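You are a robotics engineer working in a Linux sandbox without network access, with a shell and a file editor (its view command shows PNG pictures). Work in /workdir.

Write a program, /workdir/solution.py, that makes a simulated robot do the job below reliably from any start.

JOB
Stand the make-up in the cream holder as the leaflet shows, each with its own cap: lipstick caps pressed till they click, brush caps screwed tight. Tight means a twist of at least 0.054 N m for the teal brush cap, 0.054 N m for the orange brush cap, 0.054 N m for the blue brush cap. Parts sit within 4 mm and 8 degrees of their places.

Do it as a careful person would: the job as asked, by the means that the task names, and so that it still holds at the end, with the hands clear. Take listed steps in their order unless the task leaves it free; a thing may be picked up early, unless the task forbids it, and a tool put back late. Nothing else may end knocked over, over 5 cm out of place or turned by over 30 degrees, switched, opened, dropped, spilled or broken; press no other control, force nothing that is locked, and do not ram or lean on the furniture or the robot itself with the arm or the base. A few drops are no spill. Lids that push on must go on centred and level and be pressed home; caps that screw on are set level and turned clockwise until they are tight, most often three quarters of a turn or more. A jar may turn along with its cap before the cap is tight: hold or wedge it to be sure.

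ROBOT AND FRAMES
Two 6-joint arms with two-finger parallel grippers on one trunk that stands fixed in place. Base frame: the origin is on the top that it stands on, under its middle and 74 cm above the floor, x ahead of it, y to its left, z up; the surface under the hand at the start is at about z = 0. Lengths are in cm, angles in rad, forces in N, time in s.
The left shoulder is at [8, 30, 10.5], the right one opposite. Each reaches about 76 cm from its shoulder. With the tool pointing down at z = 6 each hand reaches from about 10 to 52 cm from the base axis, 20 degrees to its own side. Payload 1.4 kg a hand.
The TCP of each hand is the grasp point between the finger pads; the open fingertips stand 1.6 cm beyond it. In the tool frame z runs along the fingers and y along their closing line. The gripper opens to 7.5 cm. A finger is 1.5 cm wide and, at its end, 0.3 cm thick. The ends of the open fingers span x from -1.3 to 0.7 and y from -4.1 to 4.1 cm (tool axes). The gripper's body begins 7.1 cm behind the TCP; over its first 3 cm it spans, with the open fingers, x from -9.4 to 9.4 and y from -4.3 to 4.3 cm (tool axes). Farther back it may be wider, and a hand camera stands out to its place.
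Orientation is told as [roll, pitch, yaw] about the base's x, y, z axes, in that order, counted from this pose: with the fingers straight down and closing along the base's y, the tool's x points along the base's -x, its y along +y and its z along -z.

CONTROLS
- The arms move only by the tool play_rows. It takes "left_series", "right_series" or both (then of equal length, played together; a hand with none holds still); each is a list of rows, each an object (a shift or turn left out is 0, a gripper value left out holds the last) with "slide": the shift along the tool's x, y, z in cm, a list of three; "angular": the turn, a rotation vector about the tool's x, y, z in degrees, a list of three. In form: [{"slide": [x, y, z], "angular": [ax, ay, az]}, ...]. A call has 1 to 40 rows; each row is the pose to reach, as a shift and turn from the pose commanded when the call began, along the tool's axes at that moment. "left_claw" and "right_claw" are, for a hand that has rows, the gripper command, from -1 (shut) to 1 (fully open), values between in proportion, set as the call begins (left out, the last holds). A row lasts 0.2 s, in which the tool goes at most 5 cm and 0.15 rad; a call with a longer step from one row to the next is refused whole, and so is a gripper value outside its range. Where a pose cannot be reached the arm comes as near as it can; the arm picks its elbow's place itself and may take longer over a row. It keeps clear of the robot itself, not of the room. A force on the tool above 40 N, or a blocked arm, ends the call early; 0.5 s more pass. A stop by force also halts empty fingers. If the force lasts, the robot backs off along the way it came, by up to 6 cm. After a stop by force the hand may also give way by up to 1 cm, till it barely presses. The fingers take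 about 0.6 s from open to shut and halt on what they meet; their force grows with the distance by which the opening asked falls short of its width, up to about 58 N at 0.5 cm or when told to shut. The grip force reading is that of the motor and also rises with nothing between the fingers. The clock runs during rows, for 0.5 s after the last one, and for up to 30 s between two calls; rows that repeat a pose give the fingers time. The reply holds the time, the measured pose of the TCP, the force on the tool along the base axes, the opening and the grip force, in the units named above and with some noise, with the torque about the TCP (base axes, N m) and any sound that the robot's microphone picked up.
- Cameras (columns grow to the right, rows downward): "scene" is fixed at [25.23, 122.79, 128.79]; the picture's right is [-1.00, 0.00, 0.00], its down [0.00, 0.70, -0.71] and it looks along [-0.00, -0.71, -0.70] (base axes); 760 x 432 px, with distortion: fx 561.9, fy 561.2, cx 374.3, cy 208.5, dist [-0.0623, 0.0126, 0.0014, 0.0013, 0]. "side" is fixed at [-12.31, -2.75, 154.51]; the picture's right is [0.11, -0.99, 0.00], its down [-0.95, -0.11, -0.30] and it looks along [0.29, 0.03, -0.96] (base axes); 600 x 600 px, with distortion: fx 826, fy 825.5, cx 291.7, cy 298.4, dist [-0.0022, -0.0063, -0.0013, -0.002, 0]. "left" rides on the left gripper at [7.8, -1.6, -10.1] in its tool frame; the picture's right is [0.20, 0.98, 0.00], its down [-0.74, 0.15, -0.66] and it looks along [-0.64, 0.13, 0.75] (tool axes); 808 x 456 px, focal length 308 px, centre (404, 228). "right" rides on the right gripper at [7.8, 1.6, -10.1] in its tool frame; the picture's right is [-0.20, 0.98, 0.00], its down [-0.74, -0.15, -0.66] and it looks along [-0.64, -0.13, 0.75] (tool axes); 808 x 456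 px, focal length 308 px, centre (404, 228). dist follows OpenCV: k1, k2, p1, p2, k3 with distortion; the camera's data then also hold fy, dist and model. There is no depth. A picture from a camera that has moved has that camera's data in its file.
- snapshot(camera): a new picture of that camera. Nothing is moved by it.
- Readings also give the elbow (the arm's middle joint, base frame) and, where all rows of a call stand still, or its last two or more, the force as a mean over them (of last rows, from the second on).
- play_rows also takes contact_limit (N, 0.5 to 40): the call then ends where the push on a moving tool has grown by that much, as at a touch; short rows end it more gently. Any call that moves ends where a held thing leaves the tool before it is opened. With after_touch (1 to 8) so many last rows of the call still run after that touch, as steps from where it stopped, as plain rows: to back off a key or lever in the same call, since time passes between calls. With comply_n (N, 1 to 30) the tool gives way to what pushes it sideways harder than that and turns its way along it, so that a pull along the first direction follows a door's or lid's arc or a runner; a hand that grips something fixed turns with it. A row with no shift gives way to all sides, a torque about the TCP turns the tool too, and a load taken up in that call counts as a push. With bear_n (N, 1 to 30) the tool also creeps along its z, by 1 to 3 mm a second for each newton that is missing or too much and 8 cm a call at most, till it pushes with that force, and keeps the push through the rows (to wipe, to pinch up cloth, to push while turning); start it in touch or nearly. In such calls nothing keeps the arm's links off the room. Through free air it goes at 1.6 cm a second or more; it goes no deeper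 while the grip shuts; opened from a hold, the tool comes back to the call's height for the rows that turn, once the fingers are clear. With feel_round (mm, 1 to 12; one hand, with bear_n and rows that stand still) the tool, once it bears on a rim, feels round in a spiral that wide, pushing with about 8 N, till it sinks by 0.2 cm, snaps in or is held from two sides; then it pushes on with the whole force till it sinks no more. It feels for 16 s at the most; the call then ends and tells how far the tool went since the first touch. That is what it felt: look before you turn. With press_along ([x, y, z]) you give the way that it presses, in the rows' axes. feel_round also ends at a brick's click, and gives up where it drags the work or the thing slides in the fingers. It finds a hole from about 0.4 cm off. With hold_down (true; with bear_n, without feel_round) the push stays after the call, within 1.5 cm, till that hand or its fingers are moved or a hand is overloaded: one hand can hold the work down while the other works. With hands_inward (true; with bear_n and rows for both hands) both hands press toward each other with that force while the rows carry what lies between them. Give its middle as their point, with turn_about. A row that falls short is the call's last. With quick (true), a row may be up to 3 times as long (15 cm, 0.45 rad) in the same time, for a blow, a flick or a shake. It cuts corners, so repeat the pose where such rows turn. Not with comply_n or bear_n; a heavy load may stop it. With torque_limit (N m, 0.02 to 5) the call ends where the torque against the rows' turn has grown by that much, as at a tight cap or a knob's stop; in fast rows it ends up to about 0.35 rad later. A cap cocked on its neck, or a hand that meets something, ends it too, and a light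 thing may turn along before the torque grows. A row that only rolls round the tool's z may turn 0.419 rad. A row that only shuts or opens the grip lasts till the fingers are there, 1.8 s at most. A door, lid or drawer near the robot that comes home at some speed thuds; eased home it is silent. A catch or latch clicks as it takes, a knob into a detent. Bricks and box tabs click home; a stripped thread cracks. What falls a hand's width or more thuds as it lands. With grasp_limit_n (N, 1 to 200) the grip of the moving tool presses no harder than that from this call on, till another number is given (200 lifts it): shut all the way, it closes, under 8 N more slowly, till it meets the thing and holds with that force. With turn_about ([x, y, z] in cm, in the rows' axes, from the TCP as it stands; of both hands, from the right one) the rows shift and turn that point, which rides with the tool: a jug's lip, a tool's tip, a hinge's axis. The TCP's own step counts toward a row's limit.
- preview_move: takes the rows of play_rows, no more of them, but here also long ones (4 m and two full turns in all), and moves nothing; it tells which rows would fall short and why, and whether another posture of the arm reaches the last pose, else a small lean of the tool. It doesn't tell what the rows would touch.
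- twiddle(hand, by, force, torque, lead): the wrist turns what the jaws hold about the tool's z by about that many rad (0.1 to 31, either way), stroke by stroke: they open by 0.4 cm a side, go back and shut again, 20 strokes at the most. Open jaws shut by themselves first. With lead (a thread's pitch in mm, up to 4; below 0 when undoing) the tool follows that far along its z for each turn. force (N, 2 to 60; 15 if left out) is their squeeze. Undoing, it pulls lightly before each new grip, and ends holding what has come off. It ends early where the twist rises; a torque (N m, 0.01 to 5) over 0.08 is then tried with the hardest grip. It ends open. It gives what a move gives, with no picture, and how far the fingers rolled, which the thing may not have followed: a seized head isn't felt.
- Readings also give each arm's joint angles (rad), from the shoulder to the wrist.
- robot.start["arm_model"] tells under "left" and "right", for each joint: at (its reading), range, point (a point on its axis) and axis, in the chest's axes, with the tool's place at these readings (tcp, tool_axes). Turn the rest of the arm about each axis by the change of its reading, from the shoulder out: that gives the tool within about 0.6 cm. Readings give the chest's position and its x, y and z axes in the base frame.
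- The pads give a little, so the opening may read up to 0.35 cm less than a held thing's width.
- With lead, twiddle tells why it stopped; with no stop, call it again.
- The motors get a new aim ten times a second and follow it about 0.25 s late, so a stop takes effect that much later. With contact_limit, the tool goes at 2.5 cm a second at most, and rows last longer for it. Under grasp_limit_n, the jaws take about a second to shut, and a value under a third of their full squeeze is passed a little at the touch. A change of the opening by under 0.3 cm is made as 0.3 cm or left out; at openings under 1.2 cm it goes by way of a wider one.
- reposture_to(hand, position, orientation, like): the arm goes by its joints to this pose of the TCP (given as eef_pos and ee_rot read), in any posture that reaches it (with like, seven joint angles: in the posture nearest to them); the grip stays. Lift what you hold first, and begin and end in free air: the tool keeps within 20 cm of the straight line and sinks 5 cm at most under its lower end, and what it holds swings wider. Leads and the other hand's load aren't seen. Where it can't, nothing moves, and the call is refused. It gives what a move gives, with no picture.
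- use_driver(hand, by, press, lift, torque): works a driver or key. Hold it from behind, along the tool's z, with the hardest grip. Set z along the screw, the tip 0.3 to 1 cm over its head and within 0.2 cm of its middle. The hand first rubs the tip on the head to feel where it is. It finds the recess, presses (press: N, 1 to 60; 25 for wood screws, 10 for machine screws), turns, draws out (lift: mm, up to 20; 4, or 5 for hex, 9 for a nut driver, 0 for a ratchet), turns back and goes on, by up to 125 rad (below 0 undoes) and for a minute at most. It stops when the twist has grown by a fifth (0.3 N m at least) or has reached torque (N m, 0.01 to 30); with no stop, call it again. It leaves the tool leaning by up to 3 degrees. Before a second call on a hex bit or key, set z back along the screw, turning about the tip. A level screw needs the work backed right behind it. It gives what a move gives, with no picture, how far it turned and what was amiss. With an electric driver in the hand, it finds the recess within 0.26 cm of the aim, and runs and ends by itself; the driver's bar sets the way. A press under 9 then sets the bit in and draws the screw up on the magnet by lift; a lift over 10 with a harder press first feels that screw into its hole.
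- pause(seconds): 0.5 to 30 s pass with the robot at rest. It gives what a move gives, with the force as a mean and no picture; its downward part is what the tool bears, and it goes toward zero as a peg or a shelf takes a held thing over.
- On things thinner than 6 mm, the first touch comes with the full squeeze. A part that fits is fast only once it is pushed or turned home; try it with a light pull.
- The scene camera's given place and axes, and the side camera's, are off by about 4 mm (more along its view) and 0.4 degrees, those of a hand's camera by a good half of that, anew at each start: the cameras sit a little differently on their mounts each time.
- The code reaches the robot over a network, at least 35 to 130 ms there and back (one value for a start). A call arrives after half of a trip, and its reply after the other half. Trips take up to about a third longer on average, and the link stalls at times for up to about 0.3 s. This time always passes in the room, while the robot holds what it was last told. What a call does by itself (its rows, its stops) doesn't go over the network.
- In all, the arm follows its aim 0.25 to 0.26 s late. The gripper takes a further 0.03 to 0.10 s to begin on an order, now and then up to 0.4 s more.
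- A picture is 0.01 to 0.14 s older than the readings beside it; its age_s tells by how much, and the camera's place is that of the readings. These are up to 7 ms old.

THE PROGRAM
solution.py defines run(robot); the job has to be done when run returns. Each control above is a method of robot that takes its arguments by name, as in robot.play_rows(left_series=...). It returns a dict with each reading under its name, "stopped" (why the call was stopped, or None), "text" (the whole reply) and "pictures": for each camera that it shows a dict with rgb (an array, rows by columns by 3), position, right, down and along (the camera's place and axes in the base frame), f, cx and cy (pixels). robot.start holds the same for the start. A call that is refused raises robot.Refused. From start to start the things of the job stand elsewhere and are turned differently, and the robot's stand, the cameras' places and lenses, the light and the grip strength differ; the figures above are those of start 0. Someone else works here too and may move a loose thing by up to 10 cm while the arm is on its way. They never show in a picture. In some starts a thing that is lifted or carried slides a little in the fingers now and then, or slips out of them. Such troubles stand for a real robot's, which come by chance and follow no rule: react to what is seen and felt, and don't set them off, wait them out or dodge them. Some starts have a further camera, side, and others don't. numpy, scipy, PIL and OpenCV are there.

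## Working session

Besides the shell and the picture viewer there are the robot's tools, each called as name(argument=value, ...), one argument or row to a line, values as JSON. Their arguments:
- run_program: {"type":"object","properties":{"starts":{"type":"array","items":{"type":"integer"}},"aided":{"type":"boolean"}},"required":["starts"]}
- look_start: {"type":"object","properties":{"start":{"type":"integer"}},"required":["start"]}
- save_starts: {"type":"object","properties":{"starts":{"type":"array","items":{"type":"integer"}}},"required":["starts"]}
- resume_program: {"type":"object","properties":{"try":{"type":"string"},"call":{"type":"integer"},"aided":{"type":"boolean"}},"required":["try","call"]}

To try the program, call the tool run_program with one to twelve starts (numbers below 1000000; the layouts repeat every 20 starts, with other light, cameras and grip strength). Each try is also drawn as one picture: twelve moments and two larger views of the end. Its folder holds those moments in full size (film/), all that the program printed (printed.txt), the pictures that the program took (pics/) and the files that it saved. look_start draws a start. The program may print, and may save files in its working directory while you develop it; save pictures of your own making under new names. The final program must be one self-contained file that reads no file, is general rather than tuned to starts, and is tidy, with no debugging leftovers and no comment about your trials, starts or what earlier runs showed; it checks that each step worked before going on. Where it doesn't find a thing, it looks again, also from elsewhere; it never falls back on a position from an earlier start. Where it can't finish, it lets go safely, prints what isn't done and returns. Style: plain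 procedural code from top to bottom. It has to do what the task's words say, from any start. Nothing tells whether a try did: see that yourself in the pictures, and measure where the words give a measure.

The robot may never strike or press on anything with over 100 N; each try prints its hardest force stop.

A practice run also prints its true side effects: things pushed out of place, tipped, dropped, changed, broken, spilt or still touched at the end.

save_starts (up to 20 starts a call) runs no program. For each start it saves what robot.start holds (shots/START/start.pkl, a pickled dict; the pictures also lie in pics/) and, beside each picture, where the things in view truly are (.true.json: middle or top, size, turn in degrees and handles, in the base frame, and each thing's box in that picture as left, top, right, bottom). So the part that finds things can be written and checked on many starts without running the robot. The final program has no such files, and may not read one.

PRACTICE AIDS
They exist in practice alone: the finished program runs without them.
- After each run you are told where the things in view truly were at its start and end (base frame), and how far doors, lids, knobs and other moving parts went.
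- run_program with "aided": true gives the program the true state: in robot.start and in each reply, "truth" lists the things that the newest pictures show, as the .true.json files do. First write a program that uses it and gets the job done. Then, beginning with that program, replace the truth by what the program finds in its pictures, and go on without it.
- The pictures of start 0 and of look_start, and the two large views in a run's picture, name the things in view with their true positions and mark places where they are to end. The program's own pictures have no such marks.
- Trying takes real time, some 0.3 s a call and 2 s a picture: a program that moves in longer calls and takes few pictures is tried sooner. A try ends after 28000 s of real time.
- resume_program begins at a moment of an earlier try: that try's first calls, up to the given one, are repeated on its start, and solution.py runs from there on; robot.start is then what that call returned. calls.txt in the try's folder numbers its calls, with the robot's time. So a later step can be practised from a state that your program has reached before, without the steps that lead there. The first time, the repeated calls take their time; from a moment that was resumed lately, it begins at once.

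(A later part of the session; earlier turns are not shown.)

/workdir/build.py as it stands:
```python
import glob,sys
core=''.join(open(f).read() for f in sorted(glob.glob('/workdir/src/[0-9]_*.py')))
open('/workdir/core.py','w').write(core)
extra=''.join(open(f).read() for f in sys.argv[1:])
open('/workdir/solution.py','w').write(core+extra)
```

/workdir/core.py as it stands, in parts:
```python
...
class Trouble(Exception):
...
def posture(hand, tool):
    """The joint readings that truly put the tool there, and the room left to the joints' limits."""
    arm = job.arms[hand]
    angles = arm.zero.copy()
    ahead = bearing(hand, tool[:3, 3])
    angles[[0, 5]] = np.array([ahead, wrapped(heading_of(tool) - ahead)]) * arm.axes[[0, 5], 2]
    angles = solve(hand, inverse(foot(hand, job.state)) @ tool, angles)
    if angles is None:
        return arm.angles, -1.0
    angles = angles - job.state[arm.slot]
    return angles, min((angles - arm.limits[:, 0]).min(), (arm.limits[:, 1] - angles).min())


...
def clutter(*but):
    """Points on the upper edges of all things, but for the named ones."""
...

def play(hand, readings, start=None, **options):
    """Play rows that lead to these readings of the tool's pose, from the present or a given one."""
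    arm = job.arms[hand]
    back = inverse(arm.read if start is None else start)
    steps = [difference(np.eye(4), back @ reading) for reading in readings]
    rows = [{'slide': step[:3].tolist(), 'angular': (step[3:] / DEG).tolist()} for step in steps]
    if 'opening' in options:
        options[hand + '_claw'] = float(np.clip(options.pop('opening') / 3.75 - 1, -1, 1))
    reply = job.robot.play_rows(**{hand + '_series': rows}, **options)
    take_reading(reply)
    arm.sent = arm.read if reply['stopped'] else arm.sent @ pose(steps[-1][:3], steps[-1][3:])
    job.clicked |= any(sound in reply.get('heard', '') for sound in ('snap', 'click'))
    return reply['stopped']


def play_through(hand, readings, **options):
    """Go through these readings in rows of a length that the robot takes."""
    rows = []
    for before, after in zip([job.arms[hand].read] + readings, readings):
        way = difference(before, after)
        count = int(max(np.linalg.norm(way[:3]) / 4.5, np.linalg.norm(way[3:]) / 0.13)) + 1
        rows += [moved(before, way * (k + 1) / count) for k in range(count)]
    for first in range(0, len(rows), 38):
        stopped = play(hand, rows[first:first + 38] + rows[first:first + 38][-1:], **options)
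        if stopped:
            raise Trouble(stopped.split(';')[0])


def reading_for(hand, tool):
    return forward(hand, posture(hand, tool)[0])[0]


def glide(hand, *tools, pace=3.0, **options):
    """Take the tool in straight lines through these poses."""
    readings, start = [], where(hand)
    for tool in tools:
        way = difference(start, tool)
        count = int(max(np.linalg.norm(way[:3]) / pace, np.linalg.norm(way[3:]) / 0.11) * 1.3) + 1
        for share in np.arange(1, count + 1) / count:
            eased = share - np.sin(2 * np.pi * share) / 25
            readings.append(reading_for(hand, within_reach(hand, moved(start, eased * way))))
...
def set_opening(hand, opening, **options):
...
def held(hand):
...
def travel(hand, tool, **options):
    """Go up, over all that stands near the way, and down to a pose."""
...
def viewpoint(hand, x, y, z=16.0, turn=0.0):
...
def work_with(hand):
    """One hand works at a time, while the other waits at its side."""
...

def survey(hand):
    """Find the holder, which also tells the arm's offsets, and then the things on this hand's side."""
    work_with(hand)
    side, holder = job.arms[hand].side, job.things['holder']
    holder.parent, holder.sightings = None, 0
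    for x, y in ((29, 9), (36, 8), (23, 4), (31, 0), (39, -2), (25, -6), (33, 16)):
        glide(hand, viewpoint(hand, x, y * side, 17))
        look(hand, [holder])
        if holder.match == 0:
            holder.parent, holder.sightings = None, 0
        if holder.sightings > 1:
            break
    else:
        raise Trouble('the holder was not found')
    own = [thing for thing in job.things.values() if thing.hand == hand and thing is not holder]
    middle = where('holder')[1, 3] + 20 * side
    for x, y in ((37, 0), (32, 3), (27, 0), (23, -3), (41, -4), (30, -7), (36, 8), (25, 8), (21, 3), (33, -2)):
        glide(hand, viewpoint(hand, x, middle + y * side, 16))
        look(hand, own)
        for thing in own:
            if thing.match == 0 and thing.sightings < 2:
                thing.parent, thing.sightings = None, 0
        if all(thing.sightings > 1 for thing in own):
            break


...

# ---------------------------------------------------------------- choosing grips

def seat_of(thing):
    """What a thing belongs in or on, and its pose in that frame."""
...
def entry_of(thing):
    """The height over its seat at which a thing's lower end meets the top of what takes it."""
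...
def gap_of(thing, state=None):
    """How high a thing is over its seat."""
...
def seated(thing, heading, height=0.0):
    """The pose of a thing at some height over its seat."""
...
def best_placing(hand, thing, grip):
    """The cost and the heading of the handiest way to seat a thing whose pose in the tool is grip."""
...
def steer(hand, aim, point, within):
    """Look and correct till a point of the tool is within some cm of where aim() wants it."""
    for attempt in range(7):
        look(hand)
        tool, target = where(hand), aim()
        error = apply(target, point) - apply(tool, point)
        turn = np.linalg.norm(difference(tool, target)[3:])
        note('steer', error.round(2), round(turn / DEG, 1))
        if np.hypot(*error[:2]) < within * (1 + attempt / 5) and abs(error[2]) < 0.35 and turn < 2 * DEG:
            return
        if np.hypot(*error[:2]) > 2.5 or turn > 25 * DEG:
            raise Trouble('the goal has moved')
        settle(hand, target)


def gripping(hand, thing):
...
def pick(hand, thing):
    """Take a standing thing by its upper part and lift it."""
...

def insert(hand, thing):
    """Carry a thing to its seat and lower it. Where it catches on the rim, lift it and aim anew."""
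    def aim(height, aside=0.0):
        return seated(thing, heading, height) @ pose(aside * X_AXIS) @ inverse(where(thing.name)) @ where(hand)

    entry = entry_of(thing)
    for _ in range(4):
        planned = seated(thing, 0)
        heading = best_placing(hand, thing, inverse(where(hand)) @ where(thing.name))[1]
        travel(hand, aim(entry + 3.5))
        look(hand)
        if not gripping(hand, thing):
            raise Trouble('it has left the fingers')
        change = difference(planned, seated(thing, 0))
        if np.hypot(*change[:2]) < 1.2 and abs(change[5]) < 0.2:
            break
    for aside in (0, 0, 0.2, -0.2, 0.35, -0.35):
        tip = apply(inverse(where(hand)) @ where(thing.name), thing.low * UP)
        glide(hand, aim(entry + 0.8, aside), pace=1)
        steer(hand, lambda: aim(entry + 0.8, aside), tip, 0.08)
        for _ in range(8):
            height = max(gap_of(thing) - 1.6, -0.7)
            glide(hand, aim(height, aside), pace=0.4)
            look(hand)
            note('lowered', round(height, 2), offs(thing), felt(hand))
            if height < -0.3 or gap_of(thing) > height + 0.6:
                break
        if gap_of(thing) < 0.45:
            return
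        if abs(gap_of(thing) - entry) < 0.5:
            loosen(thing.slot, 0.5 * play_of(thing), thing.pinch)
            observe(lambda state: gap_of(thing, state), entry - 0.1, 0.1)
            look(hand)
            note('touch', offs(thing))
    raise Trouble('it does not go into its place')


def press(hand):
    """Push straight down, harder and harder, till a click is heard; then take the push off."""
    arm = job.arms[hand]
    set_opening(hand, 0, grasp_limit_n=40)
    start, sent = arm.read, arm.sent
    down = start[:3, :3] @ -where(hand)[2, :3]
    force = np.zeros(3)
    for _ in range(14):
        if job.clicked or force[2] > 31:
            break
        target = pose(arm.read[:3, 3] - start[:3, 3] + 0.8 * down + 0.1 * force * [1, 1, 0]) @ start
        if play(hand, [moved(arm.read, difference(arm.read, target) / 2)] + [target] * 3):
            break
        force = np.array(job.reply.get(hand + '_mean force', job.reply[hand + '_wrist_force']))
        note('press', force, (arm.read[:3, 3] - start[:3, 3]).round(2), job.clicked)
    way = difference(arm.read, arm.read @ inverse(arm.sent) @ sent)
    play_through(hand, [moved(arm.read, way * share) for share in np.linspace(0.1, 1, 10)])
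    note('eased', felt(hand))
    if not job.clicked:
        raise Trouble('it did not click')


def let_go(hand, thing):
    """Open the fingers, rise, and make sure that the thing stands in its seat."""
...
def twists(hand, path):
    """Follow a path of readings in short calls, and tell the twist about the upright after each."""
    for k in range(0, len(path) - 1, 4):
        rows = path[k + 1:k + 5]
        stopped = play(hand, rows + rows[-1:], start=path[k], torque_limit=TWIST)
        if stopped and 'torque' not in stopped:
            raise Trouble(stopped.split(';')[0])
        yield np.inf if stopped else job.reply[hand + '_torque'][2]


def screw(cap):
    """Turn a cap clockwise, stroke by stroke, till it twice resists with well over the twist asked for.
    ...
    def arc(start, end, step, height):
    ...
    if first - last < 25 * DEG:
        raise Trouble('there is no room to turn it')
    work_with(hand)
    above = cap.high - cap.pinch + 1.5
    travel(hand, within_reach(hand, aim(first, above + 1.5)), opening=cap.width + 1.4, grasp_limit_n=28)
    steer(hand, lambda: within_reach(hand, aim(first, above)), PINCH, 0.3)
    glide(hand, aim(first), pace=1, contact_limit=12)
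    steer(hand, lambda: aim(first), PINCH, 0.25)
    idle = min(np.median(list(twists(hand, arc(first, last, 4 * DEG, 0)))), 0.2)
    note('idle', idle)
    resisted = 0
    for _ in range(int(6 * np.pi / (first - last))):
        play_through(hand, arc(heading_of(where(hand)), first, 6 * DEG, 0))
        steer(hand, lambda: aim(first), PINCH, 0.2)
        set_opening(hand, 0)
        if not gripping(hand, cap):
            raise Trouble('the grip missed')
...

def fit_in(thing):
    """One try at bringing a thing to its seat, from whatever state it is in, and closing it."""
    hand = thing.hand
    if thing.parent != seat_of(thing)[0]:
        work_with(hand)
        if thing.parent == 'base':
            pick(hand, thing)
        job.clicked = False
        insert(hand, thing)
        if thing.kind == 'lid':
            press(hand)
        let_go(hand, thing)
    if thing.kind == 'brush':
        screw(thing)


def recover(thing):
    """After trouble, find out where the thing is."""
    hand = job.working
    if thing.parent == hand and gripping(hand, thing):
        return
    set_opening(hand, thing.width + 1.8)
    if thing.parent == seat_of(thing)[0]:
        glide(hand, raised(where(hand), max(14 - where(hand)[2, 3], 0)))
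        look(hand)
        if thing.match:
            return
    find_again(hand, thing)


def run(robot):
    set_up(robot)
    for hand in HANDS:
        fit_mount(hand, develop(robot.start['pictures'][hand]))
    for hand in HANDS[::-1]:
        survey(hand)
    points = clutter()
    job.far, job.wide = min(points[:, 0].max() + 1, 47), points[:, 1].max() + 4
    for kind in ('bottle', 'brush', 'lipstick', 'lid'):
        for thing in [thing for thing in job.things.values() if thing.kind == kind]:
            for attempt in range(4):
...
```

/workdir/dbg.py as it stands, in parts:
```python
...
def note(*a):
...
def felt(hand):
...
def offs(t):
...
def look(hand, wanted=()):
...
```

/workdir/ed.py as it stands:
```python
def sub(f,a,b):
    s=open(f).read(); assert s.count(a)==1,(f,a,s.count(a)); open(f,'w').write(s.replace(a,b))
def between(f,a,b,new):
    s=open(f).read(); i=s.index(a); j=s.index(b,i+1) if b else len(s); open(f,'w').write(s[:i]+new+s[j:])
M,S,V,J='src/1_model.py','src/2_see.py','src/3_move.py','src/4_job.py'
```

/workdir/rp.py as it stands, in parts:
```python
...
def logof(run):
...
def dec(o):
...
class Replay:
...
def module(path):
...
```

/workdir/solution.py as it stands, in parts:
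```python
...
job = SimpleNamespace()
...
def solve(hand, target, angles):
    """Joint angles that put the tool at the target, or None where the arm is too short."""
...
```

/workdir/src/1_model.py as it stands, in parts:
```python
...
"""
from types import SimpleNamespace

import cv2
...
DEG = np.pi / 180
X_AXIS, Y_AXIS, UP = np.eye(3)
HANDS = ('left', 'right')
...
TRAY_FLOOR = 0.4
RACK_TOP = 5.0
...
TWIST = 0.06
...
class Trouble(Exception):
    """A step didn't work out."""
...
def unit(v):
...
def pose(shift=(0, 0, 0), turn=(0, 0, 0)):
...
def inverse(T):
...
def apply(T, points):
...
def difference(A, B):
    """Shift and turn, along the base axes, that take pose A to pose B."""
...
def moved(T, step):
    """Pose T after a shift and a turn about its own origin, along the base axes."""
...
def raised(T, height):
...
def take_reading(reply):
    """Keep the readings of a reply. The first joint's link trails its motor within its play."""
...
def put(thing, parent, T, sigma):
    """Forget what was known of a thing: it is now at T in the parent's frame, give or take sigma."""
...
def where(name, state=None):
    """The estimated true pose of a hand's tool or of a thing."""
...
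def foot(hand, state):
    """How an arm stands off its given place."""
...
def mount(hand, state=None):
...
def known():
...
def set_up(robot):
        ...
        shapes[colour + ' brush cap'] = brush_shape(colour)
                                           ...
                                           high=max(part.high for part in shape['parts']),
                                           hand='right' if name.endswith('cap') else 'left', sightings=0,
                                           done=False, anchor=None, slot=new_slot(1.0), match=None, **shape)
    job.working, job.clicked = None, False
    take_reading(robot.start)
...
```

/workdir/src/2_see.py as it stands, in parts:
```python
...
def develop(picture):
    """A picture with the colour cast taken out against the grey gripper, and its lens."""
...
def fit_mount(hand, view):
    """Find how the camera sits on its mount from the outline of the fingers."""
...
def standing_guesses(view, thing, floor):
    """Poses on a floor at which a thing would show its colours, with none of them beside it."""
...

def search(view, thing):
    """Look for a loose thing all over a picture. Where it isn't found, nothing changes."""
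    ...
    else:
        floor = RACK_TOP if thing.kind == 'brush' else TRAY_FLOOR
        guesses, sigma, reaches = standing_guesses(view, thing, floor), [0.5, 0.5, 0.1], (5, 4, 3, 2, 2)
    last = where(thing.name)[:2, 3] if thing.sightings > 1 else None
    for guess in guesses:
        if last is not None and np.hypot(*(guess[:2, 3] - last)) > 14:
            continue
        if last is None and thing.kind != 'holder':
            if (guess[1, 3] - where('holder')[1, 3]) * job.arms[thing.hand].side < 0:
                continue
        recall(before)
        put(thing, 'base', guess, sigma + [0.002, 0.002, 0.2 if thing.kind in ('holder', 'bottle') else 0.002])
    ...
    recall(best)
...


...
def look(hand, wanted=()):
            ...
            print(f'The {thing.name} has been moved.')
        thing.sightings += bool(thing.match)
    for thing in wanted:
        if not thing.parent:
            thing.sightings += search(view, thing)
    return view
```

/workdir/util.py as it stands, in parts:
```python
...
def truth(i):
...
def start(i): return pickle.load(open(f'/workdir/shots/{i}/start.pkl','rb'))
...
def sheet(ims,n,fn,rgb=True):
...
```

View /workdir/v/a.png

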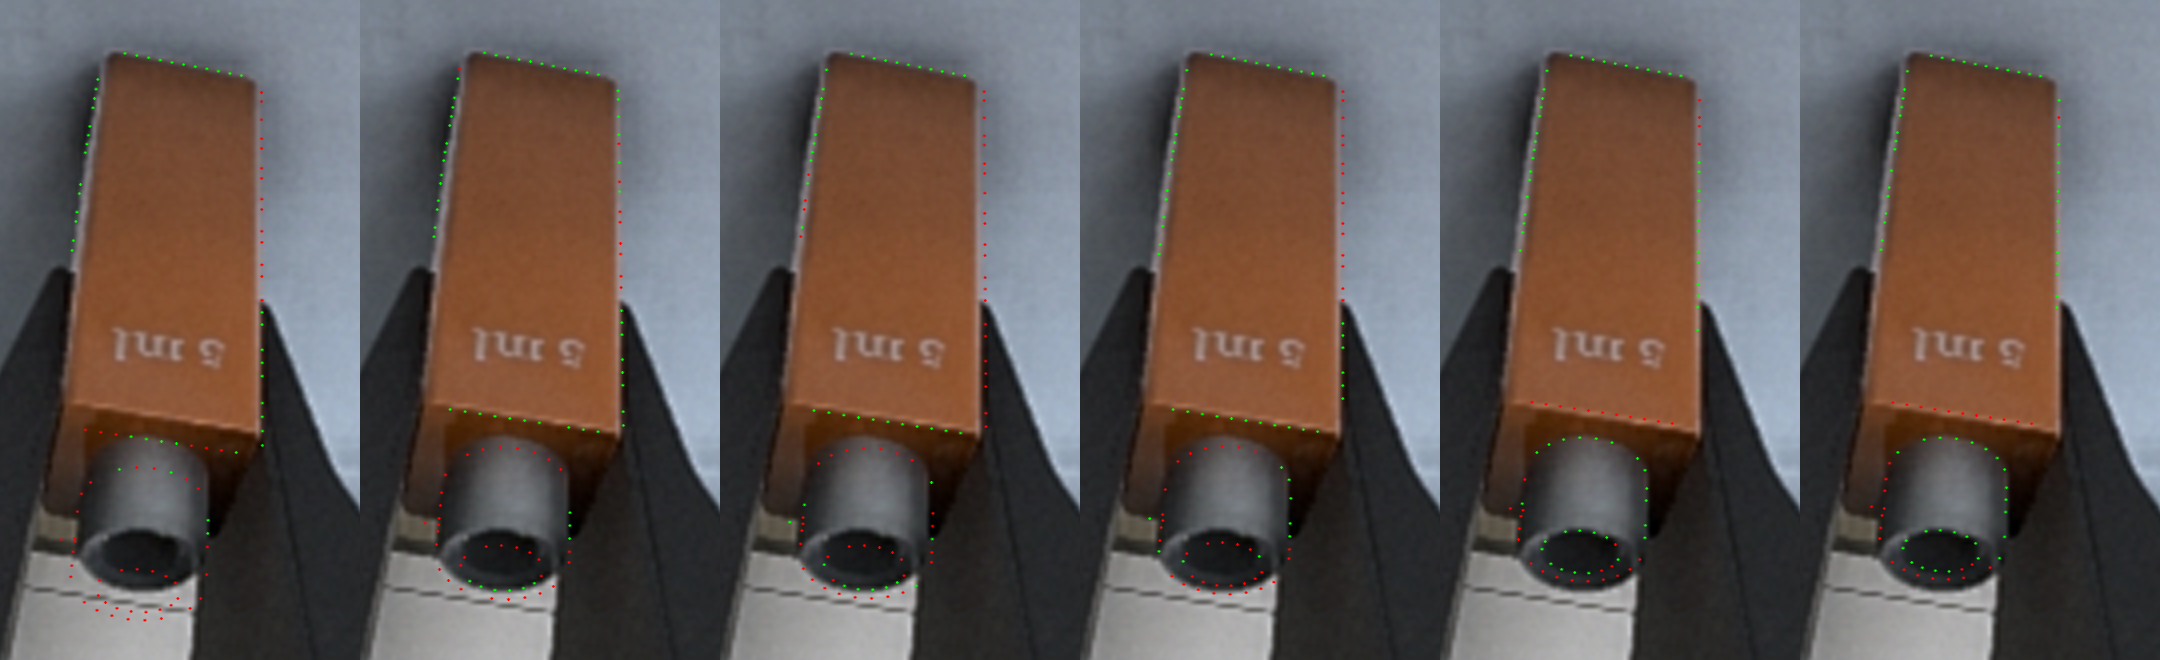

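```bash
cd /workdir && cat > st.py <<'E'
import sys,re,glob,numpy as np
for d in sorted(sum([glob.glob(f'runs/{a}*') for a in sys.argv[1:]],[])):
    try: L=open(d+'/notes.txt').read().split('\n')
    except: continue
    out=[];name=None
    for l in L:
        if ' grasp ' in l: name=l.split('grasp ')[1].split(' [')[0];reg=None;low=[];st=0
        elif ' regrip ' in l: reg=[float(x) for x in re.findall(r'-?\d+\.\d*',l.split('regrip')[1])]
        elif ' steer ' in l and name: st+=1
        elif ' lowered ' in l: low.append([float(x) for x in re.findall(r'-?\d+\.\d*',l.split('lowered')[1])])
        elif ' seated ' in l and low:
            f=low[-1];jam=sum(1 for x in low if x[3]>x[0]+.6 and x[3]>.45)
            w=name.split();out.append(f"{w[0][:2]}{w[1][:3]}{'C' if len(w)>2 and w[1][0]=='l' else ''} {reg[3]:+.2f}/{f[3]:+.2f}"+'J'*jam)
    print(d[5:],' '.join(out))
E
python st.py 013 016; python - <<'E'
import sys;sys.path.insert(0,'/workdir')
from util import *
for n,t in truth(0).items(): print(n,{k:v for k,v in t.items() if k in('size','centre')})
E
```

```text
013_start0 tebot -0.07/-0.08 blbot -0.09/-0.19 orbot -0.10/-0.21JJ tebru -0.30/+0.00 blbru -0.29/+0.07 orbru +0.12/+0.05 relip +0.14/-0.09 pilip -0.01/+0.04 pulip +0.33/+0.08 relipC -0.00/-0.11 pilipC -0.02/-0.16 pulipC -0.11/-0.18
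013_start19 tebot -0.29/-0.10 blbot -0.29/-0.19 orbot -0.19/-0.14 tebru -0.09/+0.15J blbru -0.37/+0.09 orbru -0.20/+0.07 relip +0.08/-0.10 pilip +0.24/-0.00 pulip -0.10/+0.19 relipC -0.00/-0.29 pilipC +0.05/-0.12 pulipC -0.19/-0.10
013_start7 tebot +0.35/-0.15 blbot -0.08/-0.10 orbot -0.06/-0.10 tebru -0.06/-0.03 blbru -0.15/-0.04 orbru -0.35/+0.05 relip -0.00/-0.15 pilip +0.37/-0.15 pulip +0.16/-0.08 relipC +0.05/-0.15 pilipC -0.09/-0.21 pulipC -0.06/-0.16
016_start1 tebot -0.30/-0.07 blbot -0.29/-0.16 orbot +0.11/+0.00 tebru -0.22/-0.04 blbru -0.18/+0.05 orbru +0.01/-0.08 relip +0.11/-0.19 pilip +0.18/-0.12 pulip +0.29/-0.08 relipC +0.13/-0.13 pilipC -0.15/-0.12 pulipC -0.11/-0.17
016_start2 tebot -0.43/+0.24JJ blbot -0.18/-0.07 orbot +0.22/-0.32 tebru -0.27/+0.08J blbru -0.05/+0.03 orbru -0.13/+0.04 relip +0.07/+0.06 pilip -0.12/-0.00 pulip +0.03/-0.03 relipC -0.13/-0.18 pilipC -0.06/-0.12 pulipC -0.09/-0.09
016_start3 tebot -0.46/+0.08J blbot -0.35/-0.07 tebru -0.10/+0.04 blbru -0.14/-0.01 relip -0.12/+0.02 pilip +0.16/+0.03 pulip +0.41/-0.06 relipC +0.12/-0.22 pilipC -0.14/-0.14 pulipC +0.04/-0.17
016_start7 tebot +0.17/-0.21J blbot -0.18/-0.23 orbot +0.14/-0.19 tebru -0.29/-0.00 blbru -0.37/+0.34 orbru -0.05/+0.10 relip +0.07/-0.08 pilip +0.24/-0.09 pulip -0.10/+0.06 relipC +0.14/-0.24 pilipC -0.08/-0.16 pulipC -0.01/-0.20
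cream make-up holder {'centre': [38.4, 1.2, 1.5], 'size': [16.5, 10.5, 3.0]}
red lipstick {'centre': [26.3, 18.9, 3.6], 'size': [2.0, 2.0, 6.3]}
pink lipstick {'centre': [27.3, 29.7, 3.6], 'size': [2.0, 2.0, 6.3]}
purple lipstick {'centre': [26.8, 24.3, 3.6], 'size': [2.0, 2.0, 6.3]}
teal nail varnish {'centre': [35.8, 23.5, 2.6], 'size': [2.8, 2.8, 4.4]}
orange lip gloss {'centre': [35.3, 18.1, 3.7], 'size': [1.9, 1.9, 6.6]}
blue nail varnish {'centre': [36.3, 28.8, 2.6], 'size': [2.8, 2.8, 4.4]}
red lipstick cap {'centre': [32.3, -20.3, 2.5], 'size': [2.0, 2.0, 4.2]}
pink lipstick cap {'centre': [32.3, -25.7, 2.5], 'size': [2.0, 2.0, 4.2]}
purple lipstick cap {'centre': [32.3, -14.9, 2.5], 'size': [2.0, 2.0, 4.2]}
teal brush cap {'centre': [41.3, -25.7, 5.7], 'size': [1.9, 1.9, 5.5]}
orange brush cap {'centre': [41.3, -14.9, 4.6], 'size': [1.9, 1.9, 7.7]}
blue brush cap {'centre': [41.3, -20.3, 5.7], 'size': [1.9, 1.9, 5.5]}
grey cap tray {'centre': [36.8, -20.3, 2.5], 'size': [20.0, 22.0, 5.0]}
blue make-up tray {'centre': [31.3, 23.9, 0.7], 'size': [20.0, 22.0, 1.3]}
folded pink t-shirt {'centre': [32.8, -43.1, 3.1], 'size': [21.5, 24.4, 2.1]}
```

```bash
cd /workdir && cat > t22.py <<'E'
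import sys,glob,numpy as np,cv2
from rp import *
run,a,b=sys.argv[1],int(sys.argv[2]),int(sys.argv[3])
m=module(glob.glob(f'runs/{run}*/solution.py')[0]);R=Replay(logof(run),b)
orig=m.play
def pl(hand,readings,**o):
    r=orig(hand,readings,**o);arm=m.job.arms[hand]
    if R.i>=a:
        s=m.solve(hand,arm.sent,arm.angles)
        print(R.i,hand[0],len(readings),'t',m.job.reply['t'],'read',(arm.angles/m.DEG).round(1),'sent-read',None if s is None else ((s-arm.angles)/m.DEG).round(1),'short' if 'out of reach' in m.job.reply['text'] else '')
    return r
m.play=pl
try:m.run(R)
except Done:pass
print((m.job.arms['right'].limits/m.DEG).round(1).tolist(), (m.job.state[m.job.arms['right'].slot]/m.DEG).round(1))
E
python t22.py 016_start1 250 283
```

```text
251 r 4 t 408.4 read [40.1 44.9 49.9 65.2 90.9  1.5] sent-read [ 0.2  0.3  0.4 -1.1 -0.1 -0.3] 
253 r 2 t 410.1 read [40.1 44.6 51.6 63.8 91.   1.5] sent-read [ 0.1  0.7 -1.2  0.3 -0.1 -0.3] 
254 r 6 t 411.8 read [40.2 48.5 35.4 75.2 91.   1.4] sent-read [-0.1  0.9 -1.3  0.9 -0.1 -0.3] 
256 r 16 t 416.8 read [ 40.4  50.2  29.8  82.2  81.2 -57. ] sent-read [ 0.2 -0.   0.1  1.7 -0.3 -0.8] 
258 r 13 t 420.7 read [ 40.8  45.1  42.5  77.3  80.8 -57.7] sent-read [ 0.   0.9 -1.6  0.9 -0.3 -0.6] 
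260 r 13 t 424.6 read [ 40.7  46.3  39.7  77.2  80.4 -57.6] sent-read [ 0.1  0.7 -0.7  0.5 -0.  -0.4] 
262 r 6 t 427.6 read [ 40.6  55.4  30.9  82.2  80.6 -57.8] sent-read [ 0.2  1.2 -2.   2.3 -0.  -0.1] 
264 r 13 t 431.4 read [ 40.6  56.9  27.6  82.5  80.9 -57.3] sent-read [ 0.   0.8 -1.   4.2 -0.2 -0.4] 
266 r 13 t 435.3 read [ 40.1  56.6  28.9  82.8  80.7 -57.8] sent-read [ 0.2  0.4 -1.   5.7 -0.  -0.3] 
268 r 13 t 439.2 read [ 40.4  54.2  33.1  82.8  80.8 -57.6] sent-read [ 0.1  3.  -6.4  8.  -0.1 -0.4] 
270 r 5 t 442.2 read [ 40.3  54.6  32.4  82.6  82.5 -42.9] sent-read [ 0.1  0.6 -1.6  3.7  0.1 -0.1] 
271 r 5 t 444.2 read [ 40.3  53.4  34.7  82.   85.  -28.1] sent-read [ 0.   0.4 -1.3  1.1  0.1 -0.1] 
272 r 5 t 446.2 read [ 40.1  52.6  35.5  80.9  87.9 -13.4] sent-read [ 0.1  0.5 -0.7  0.4  0.1 -0.2] 
273 r 5 t 448.1 read [40.  52.2 37.2 79.7 90.6  1.2] sent-read [ 0.   0.7 -1.9  1.   0.4 -0.1] 
274 r 5 t 450.5 read [39.8 52.8 35.3 81.  94.  15.8] sent-read [ 0.1  0.3 -0.4  0.2  0.2 -0.2] 
275 r 5 t 452.9 read [39.7 53.1 34.7 82.1 96.6 30.3] sent-read [ 0.1  0.7 -1.2  0.9  0.4 -0.1] 
276 r 5 t 454.9 read [39.6 54.1 32.4 82.8 99.2 45. ] sent-read [ 0.1  1.  -1.4  3.3  0.3 -0.1] 
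277 r 5 t 456.9 read [ 39.6  54.6  33.1  83.  101.2  60. ] sent-read [-0.   2.5 -6.1  7.6  0.2 -0.1] 
278 r 22 t 457.7 read [ 39.5  54.7  32.7  83.2 101.1  60. ] sent-read [   0.9    6.9  -15.6   12.   -20.2 -117.6] short
blue brush cap: the goal has moved
280 r 2 t 459.4 read [ 39.6  54.7  32.8  83.1 101.2  60.2] sent-read [   0.9    6.9  -15.7   12.1  -20.3 -117.7] 
281 r 4 t 460.8 read [ 39.5  40.1  43.8  78.6 101.3  60.4] sent-read None 
283 r 28 t 468.4 read [ 40.3  47.7  33.5  81.6  80.9 -57.3] sent-read None 
[[-148.0, 173.0], [-88.0, 118.0], [2.0, 175.0], [-88.0, 88.0], [2.0, 178.0], [-118.0, 118.0]] [ 0.2  1.9 -2.9  4.8 -1.3 -1. ]
```

```bash
cd /workdir && python - <<'E'
from util import *
s=start(7)
ims=[cv2.resize(np.clip(s['pictures'][h]['rgb'][::-1,::-1]*1.5,0,255).astype('uint8'),None,fx=1.2,fy=1.2) for h in ('left','right')]
from rp import *
L=logof('016_start7')
P=[dec(o)['pictures'][k['camera']]['rgb'] for n,k,o in L[:12] if n=='snapshot']
sheet([np.clip(p[::-1,::-1]*1.5,0,255).astype('uint8') for p in P[:2]]+[cv2.resize(np.clip(s['pictures']['scene']['rgb'][120:340,150:380]*1.5,0,255).astype('uint8'),None,fx=2,fy=2,interpolation=cv2.INTER_CUBIC)],3,'v/a.png')
E
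ls v | head -50
```

```text
a.png
all_scene.png
all_side.png
b.png
```

View /workdir/v/a.png

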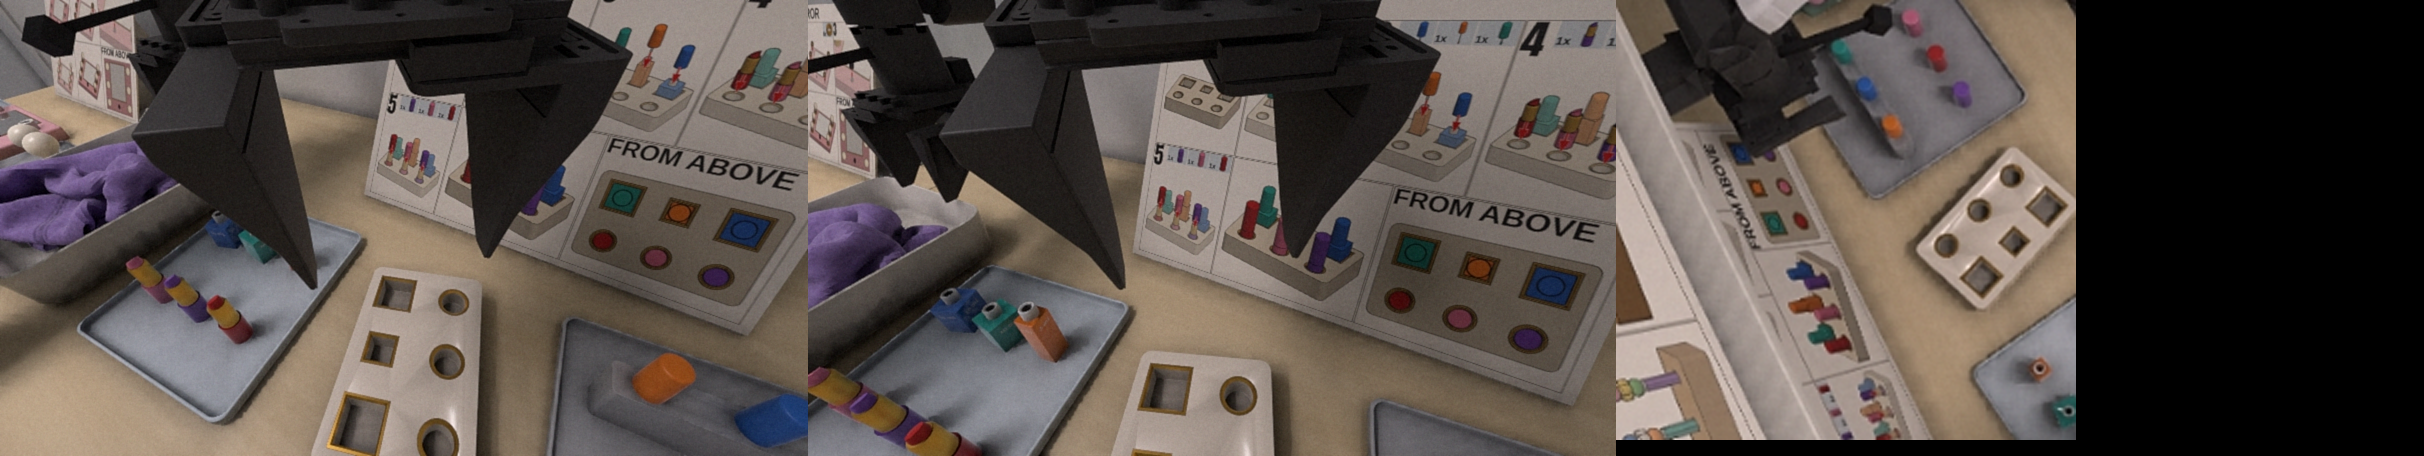

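```bash
cd /workdir && python - <<'E'
from ed import *
sub(M,"from types import SimpleNamespace\n","import re\nfrom types import SimpleNamespace\n")
sub(M,"sightings=0,\n","sightings=0,\n                                           last=None,\n")
sub(V,'''    angles = solve(hand, inverse(foot(hand, job.state)) @ tool, angles)
    if angles is None:
        return arm.angles, -1.0
    angles = angles - job.state[arm.slot]
    return angles, min((angles - arm.limits[:, 0]).min(), (arm.limits[:, 1] - angles).min())''','''    angles = solve(hand, inverse(foot(hand, job.state)) @ tool, angles)
    if angles is None:
        return arm.angles, -1.0
    both = np.array([angles - job.state[arm.slot], angles])
    return both[0], min((both - arm.limits[:, 0]).min(), (arm.limits[:, 1] - both).min())''')
between(V,"def play(hand","def reading_for",'''def play(hand, readings, start=None, **options):
    """Play rows that lead to these readings of the tool's pose, from the present or a given one.

    Tells why the call was stopped, and the number of the row that fell short (0 if none did).
    """
    arm = job.arms[hand]
    back = inverse(arm.read if start is None else start)
    steps = [difference(np.eye(4), back @ reading) for reading in readings]
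    rows = [{'slide': step[:3].tolist(), 'angular': (step[3:] / DEG).tolist()} for step in steps]
    if 'opening' in options:
        options[hand + '_claw'] = float(np.clip(options.pop('opening') / 3.75 - 1, -1, 1))
    reply = job.robot.play_rows(**{hand + '_series': rows}, **options)
    take_reading(reply)
    short = re.search(r'out of reach.*?row (\\d+)', reply['text'])
    arm.sent = arm.read if reply['stopped'] or short else arm.sent @ back @ readings[-1]
    job.clicked |= any(sound in reply.get('heard', '') for sound in ('snap', 'click'))
    return (reply['stopped'] or '').split(';')[0], int(short.group(1)) if short else 0


def play_through(hand, readings, **options):
    """Go through these readings in rows of a length that the robot takes."""
    for _ in range(12):
        rows = []
        for before, after in zip([job.arms[hand].read] + readings, readings):
            way = difference(before, after)
            count = int(max(np.linalg.norm(way[:3]) / 4.5, np.linalg.norm(way[3:]) / 0.13)) + 1
            rows += [moved(before, way * (k + 1) / count) for k in range(count)]
        stopped, short = play(hand, rows[:38] + rows[:38][-1:], **options)
        if stopped:
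            raise Trouble(stopped)
        readings = rows[short or 38:]
        if not readings:
            return
    raise Trouble('the way is out of reach')


def go_back(hand, sent):
    """Return to an earlier command, which also takes off any push built up since."""
    arm = job.arms[hand]
    way = difference(arm.read, arm.read @ inverse(arm.sent) @ sent)
    count = int(np.linalg.norm(way[:3]) / 0.7) + 2
    play_through(hand, [moved(arm.read, way * (k + 1) / count) for k in range(count)])


''')
sub(J,'''        if play(hand, [moved(arm.read, difference(arm.read, target) / 2)] + [target] * 3):
            break''','''        if any(play(hand, [moved(arm.read, difference(arm.read, target) / 2)] + [target] * 3)):
            break''')
sub(J,'''    way = difference(arm.read, arm.read @ inverse(arm.sent) @ sent)
    play_through(hand, [moved(arm.read, way * share) for share in np.linspace(0.1, 1, 10)])
''','''    go_back(hand, sent)
''')
sub(J,'''        stopped = play(hand, rows + rows[-1:], start=path[k], torque_limit=TWIST)
        if stopped and 'torque' not in stopped:
            raise Trouble(stopped.split(';')[0])
''','''        stopped, short = play(hand, rows + rows[-1:], start=path[k], torque_limit=TWIST)
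        if stopped and 'torque' not in stopped:
            raise Trouble(stopped)
        if short:
            return
''')
sub(J,"idle = min(np.median(list(twists(hand, arc(first, last, 4 * DEG, 0)))), 0.2)","idle = min(np.median([0, *twists(hand, arc(first, last, 4 * DEG, 0))]), 0.2)")
between(J,"def insert(hand","def press(",'''def insert(hand, thing):
    """Carry a thing to its seat and lower it.

    Its distance from the camera is known least well. Where it catches on the rim, that height
    tells the distance; it is then lifted and aimed anew.
    """
    def grip():
        return pose(nearer) @ inverse(where(hand)) @ where(thing.name)

    def aim(height, aside=(0, 0)):
        return seated(thing, heading, height) @ pose([*aside, 0]) @ inverse(grip())

    def gap():
        return gap_of(thing) + where(hand)[2, :3] @ nearer

    entry, nearer = entry_of(thing), np.zeros(3)
    for _ in range(4):
        planned = seated(thing, 0)
        heading = best_placing(hand, thing, grip())[1]
        travel(hand, aim(entry + 3.5))
        look(hand)
        if not gripping(hand, thing):
            raise Trouble('it has left the fingers')
        change = difference(planned, seated(thing, 0))
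        if np.hypot(*change[:2]) < 1.2 and abs(change[5]) < 0.2:
            break
    glide(hand, aim(entry + 1), pace=1)
    for aside in ((0, 0), (0, 0), (0, 0), (0.2, 0), (-0.2, 0), (0, 0.2), (0, -0.2)):
        tip = apply(grip(), thing.low * UP)
        steer(hand, lambda: aim(entry + 0.9, aside), tip, 0.08)
        hover = job.arms[hand].sent
        for _ in range(8):
            height = max(gap() - 1.6, -0.7)
            glide(hand, aim(height, aside), pace=0.4)
            look(hand)
            note('lowered', round(height, 2), offs(thing), felt(hand))
            if height < -0.3 or gap() > height + 0.6:
                break
        if gap() < 0.45:
            return
        if abs(gap() - entry) < 1:
            sight = unit(mount(hand)[:3, 3] - tip)
            nearer = nearer + sight * (entry - 0.15 - gap()) / (where(hand)[2, :3] @ sight)
            note('touch', nearer.round(2))
        go_back(hand, hover)
    raise Trouble('it does not go into its place')


''')
between(J,"def survey(hand)","# ---------------------------------------------------------------- choosing grips",'''def tour(hand):
    """Places from which to look over this hand's side of the table."""
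    side = job.arms[hand].side
    return [(x, where('holder')[1, 3] + (20 + y) * side) for x, y in (
        (37, 0), (32, 3), (27, 0), (23, -3), (41, -4), (30, -7), (36, 8), (25, 8), (21, 3), (33, -2))]


def survey(hand):
    """Find the holder, which also tells the arm's offsets, and then the things on this hand's side."""
    work_with(hand)
    side, holder = job.arms[hand].side, job.things['holder']
    holder.parent, holder.last, holder.sightings = None, None, 0
    for x, y in ((29, 9), (36, 8), (23, 4), (31, 0), (39, -2), (25, -6), (33, 16), (40, -10), (30, -12), (22, 14)):
        glide(hand, viewpoint(hand, x, y * side, 17))
        look(hand, [holder])
        if holder.match == 0:
            holder.parent, holder.last, holder.sightings = None, None, 0
        if holder.sightings > 1:
            break
    else:
        raise Trouble('the holder was not found')
    own = [thing for thing in job.things.values() if thing.hand == hand and thing is not holder]
    for x, y in tour(hand):
        glide(hand, viewpoint(hand, x, y))
        look(hand, own)
        for thing in own:
            if thing.match == 0 and thing.sightings < 2:
                thing.parent, thing.sightings = None, 0
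        if all(thing.sightings > 1 for thing in own):
            break


def find_again(hand, thing):
    """Look for a lost thing round the place where it was last, then all over this hand's side."""
    work_with(hand)
    spots = tour(hand)
    if thing.last is not None:
        spots = [thing.last + step for step in ((0, 0), (-5, 4), (-5, -4), (4, -6), (4, 6))] + spots
    for x, y in spots:
        travel(hand, viewpoint(hand, np.clip(x, 18, job.far - 4), y, 14), opening=7.5)
        look(hand, [thing])
        if thing.parent:
            return
    raise Trouble('it was not found')


''')
sub(S,'''    last = where(thing.name)[:2, 3] if thing.sightings > 1 else None
    for guess in guesses:
        if last is not None and np.hypot(*(guess[:2, 3] - last)) > 14:
            continue
        if last is None and thing.kind != 'holder':
            if (guess[1, 3] - where('holder')[1, 3]) * job.arms[thing.hand].side < 0:
                continue
''','''    for guess in guesses:
        if not plausible(thing, guess[:2, 3]):
            continue
''')
sub(S,'''def search(view, thing):''','''def plausible(thing, spot):
    """Whether a thing may be there: near where it was or else on its side, and not inside another."""
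    if any(other.match and other.parent == 'base' and np.hypot(*(where(other.name)[:2, 3] - spot)) < 1.5
           for other in known() if other is not thing):
        return False
    if thing.last is not None:
        return np.hypot(*(spot - thing.last)) < 16
    return thing.kind == 'holder' or (spot[1] - where('holder')[1, 3]) * job.arms[thing.hand].side > 0


def search(view, thing):''')
sub(S,'''        floor = RACK_TOP if thing.kind == 'brush' else TRAY_FLOOR
        guesses, sigma, reaches = standing_guesses(view, thing, floor), [0.5, 0.5, 0.1], (5, 4, 3, 2, 2)''','''        floor = RACK_TOP if thing.kind == 'brush' else TRAY_FLOOR
        guesses, reaches = standing_guesses(view, thing, floor), (5, 4, 3, 2, 2)
        sigma = [0.5, 0.5, 0.1 if thing.last is None else 0.3]''')
sub(S,'''        thing.sightings += bool(thing.match)
    for thing in wanted:''','''        thing.sightings += bool(thing.match)
        if thing.match:
            thing.last = where(thing.name)[:2, 3]
    for thing in wanted:''')
between(J,"def fit_in(thing)",None,'''def fit_in(thing):
    """One try at bringing a thing to its seat, from whatever state it is in, and closing it."""
    hand = thing.hand
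    if not thing.parent:
        find_again(hand, thing)
    if thing.parent != seat_of(thing)[0]:
        work_with(hand)
        if thing.parent == 'base':
            pick(hand, thing)
        job.clicked = False
        insert(hand, thing)
        if thing.kind == 'lid':
            press(hand)
        let_go(hand, thing)
    if thing.kind == 'brush':
        screw(thing)


def recover(thing):
    """After trouble, keep a thing that is still held. Else open, rise and see whether it is in its seat."""
    hand = job.working
    if not thing.parent or (thing.parent == hand and gripping(hand, thing)):
        return
    thing.last = where(thing.name)[:2, 3]
    if np.hypot(*(thing.last - seated(thing, 0)[:2, 3])) < 1.5:
        put(thing, *seat_of(thing), [0.05, 0.05, 0.3, 1.5 * DEG, 1.5 * DEG, 2 * DEG])
    else:
        thing.parent = None
    set_opening(hand, thing.width + 1.8)
    glide(hand, raised(where(hand), max(14 - where(hand)[2, 3], 0)))
    if thing.parent:
        look(hand)
        if thing.match == 0:
            thing.parent = None


def attempt(step, *arguments):
    """Run a step and tell whether it went well."""
    try:
        step(*arguments)
        return True
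    except (Trouble, job.robot.Refused) as trouble:
        print(f'{step.__name__}', *(getattr(argument, 'name', argument) for argument in arguments), f'- {trouble}')
        note('TROUBLE', step.__name__, trouble)
        return False


def run(robot):
    set_up(robot)
    for hand in HANDS:
        fit_mount(hand, develop(robot.start['pictures'][hand]))
    if all(attempt(survey, hand) or attempt(survey, hand) for hand in HANDS[::-1]):
        points = clutter()
        job.far, job.wide = min(points[:, 0].max() + 1, 47), points[:, 1].max() + 4
        job.things['holder'].done = True
    for kind in ('bottle', 'brush', 'lipstick', 'lid'):
        for thing in job.things.values():
            if thing.kind != kind or not job.things[seat_of(thing)[0]].done:
                continue
            for _ in range(5):
                thing.done = attempt(fit_in, thing)
                if thing.done:
                    break
                attempt(recover, thing)
            if thing.parent in HANDS:
                attempt(put_back, thing.parent, thing)
    attempt(park, job.working)
    undone = [thing.name for thing in job.things.values() if not thing.done and thing.kind != 'holder']
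    print('Not done: ' + ', '.join(undone) if undone else 'All done.')
''')
sub(J,"for attempt in range(7):","for number in range(7):")
sub(J,"within * (1 + attempt / 5)","within * (1 + number / 5)")
E
python build.py dbg.py; python rp.py 016_start7 100 new notes | tail -8 | cut -c1-200
```

```text
[53] steer [0.1  0.06 0.1 ] 0.2
[55]    look l [0.06 0.02 0.01] [-0.  -0.   0.1] hohol:0.96 tebot:0.68
[55] steer [-0.01 -0.01  0.1 ] 0.1
[57]    look l [0.   0.01 0.02] [0. 0. 0.] hohol:0.91 tebot:0.62
[57] lowered 1.0 [0.01 0.04 1.41] lean 0.1 F[0.3, -0.5, 1.6] M[0.0, -0.04, -0.04] w2.75 g16.6
[59]    look l [-0.01 -0.02  0.05] [-0.1 -0.  -0. ] hohol:0.90 tebot:0.67
[59] lowered -0.19 [ 0.05 -0.17  1.51] lean 2.2 F[-1.0, -0.4, 6.4] M[0.12, 0.03, 0.0] w2.75 g16.5
[59] touch [ 0.09 -0.02 -0.17]
Traceback (most recent call last):
  File "/workdir/rp.py", line 44, in <module>
    sheet(ims,2 if full else 3,'v/a.png')
    ~~~~~^^^^^^^^^^^^^^^^^^^^^^^^^^^^^^^^
  File "/workdir/util.py", line 21, in sheet
    H=max(i.shape[0] for i in ims);W=max(i.shape[1] for i in ims)
ValueError: max() iterable argument is empty
```

```bash
cd /workdir && python - <<'E'
from ed import *
sub(J,'''        if thing.match == 0:
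            thing.parent = None


def attempt''','''        if thing.match == 0:
            thing.parent = None
        elif gap_of(thing) > 0.6 or (thing.kind == 'lid' and not job.clicked):
            put(thing, 'base', where(thing.name), [0.2, 0.2, 0.2, DEG, DEG, DEG])


def attempt''')
E
python build.py dbg.py
```

```text
(no output)
```

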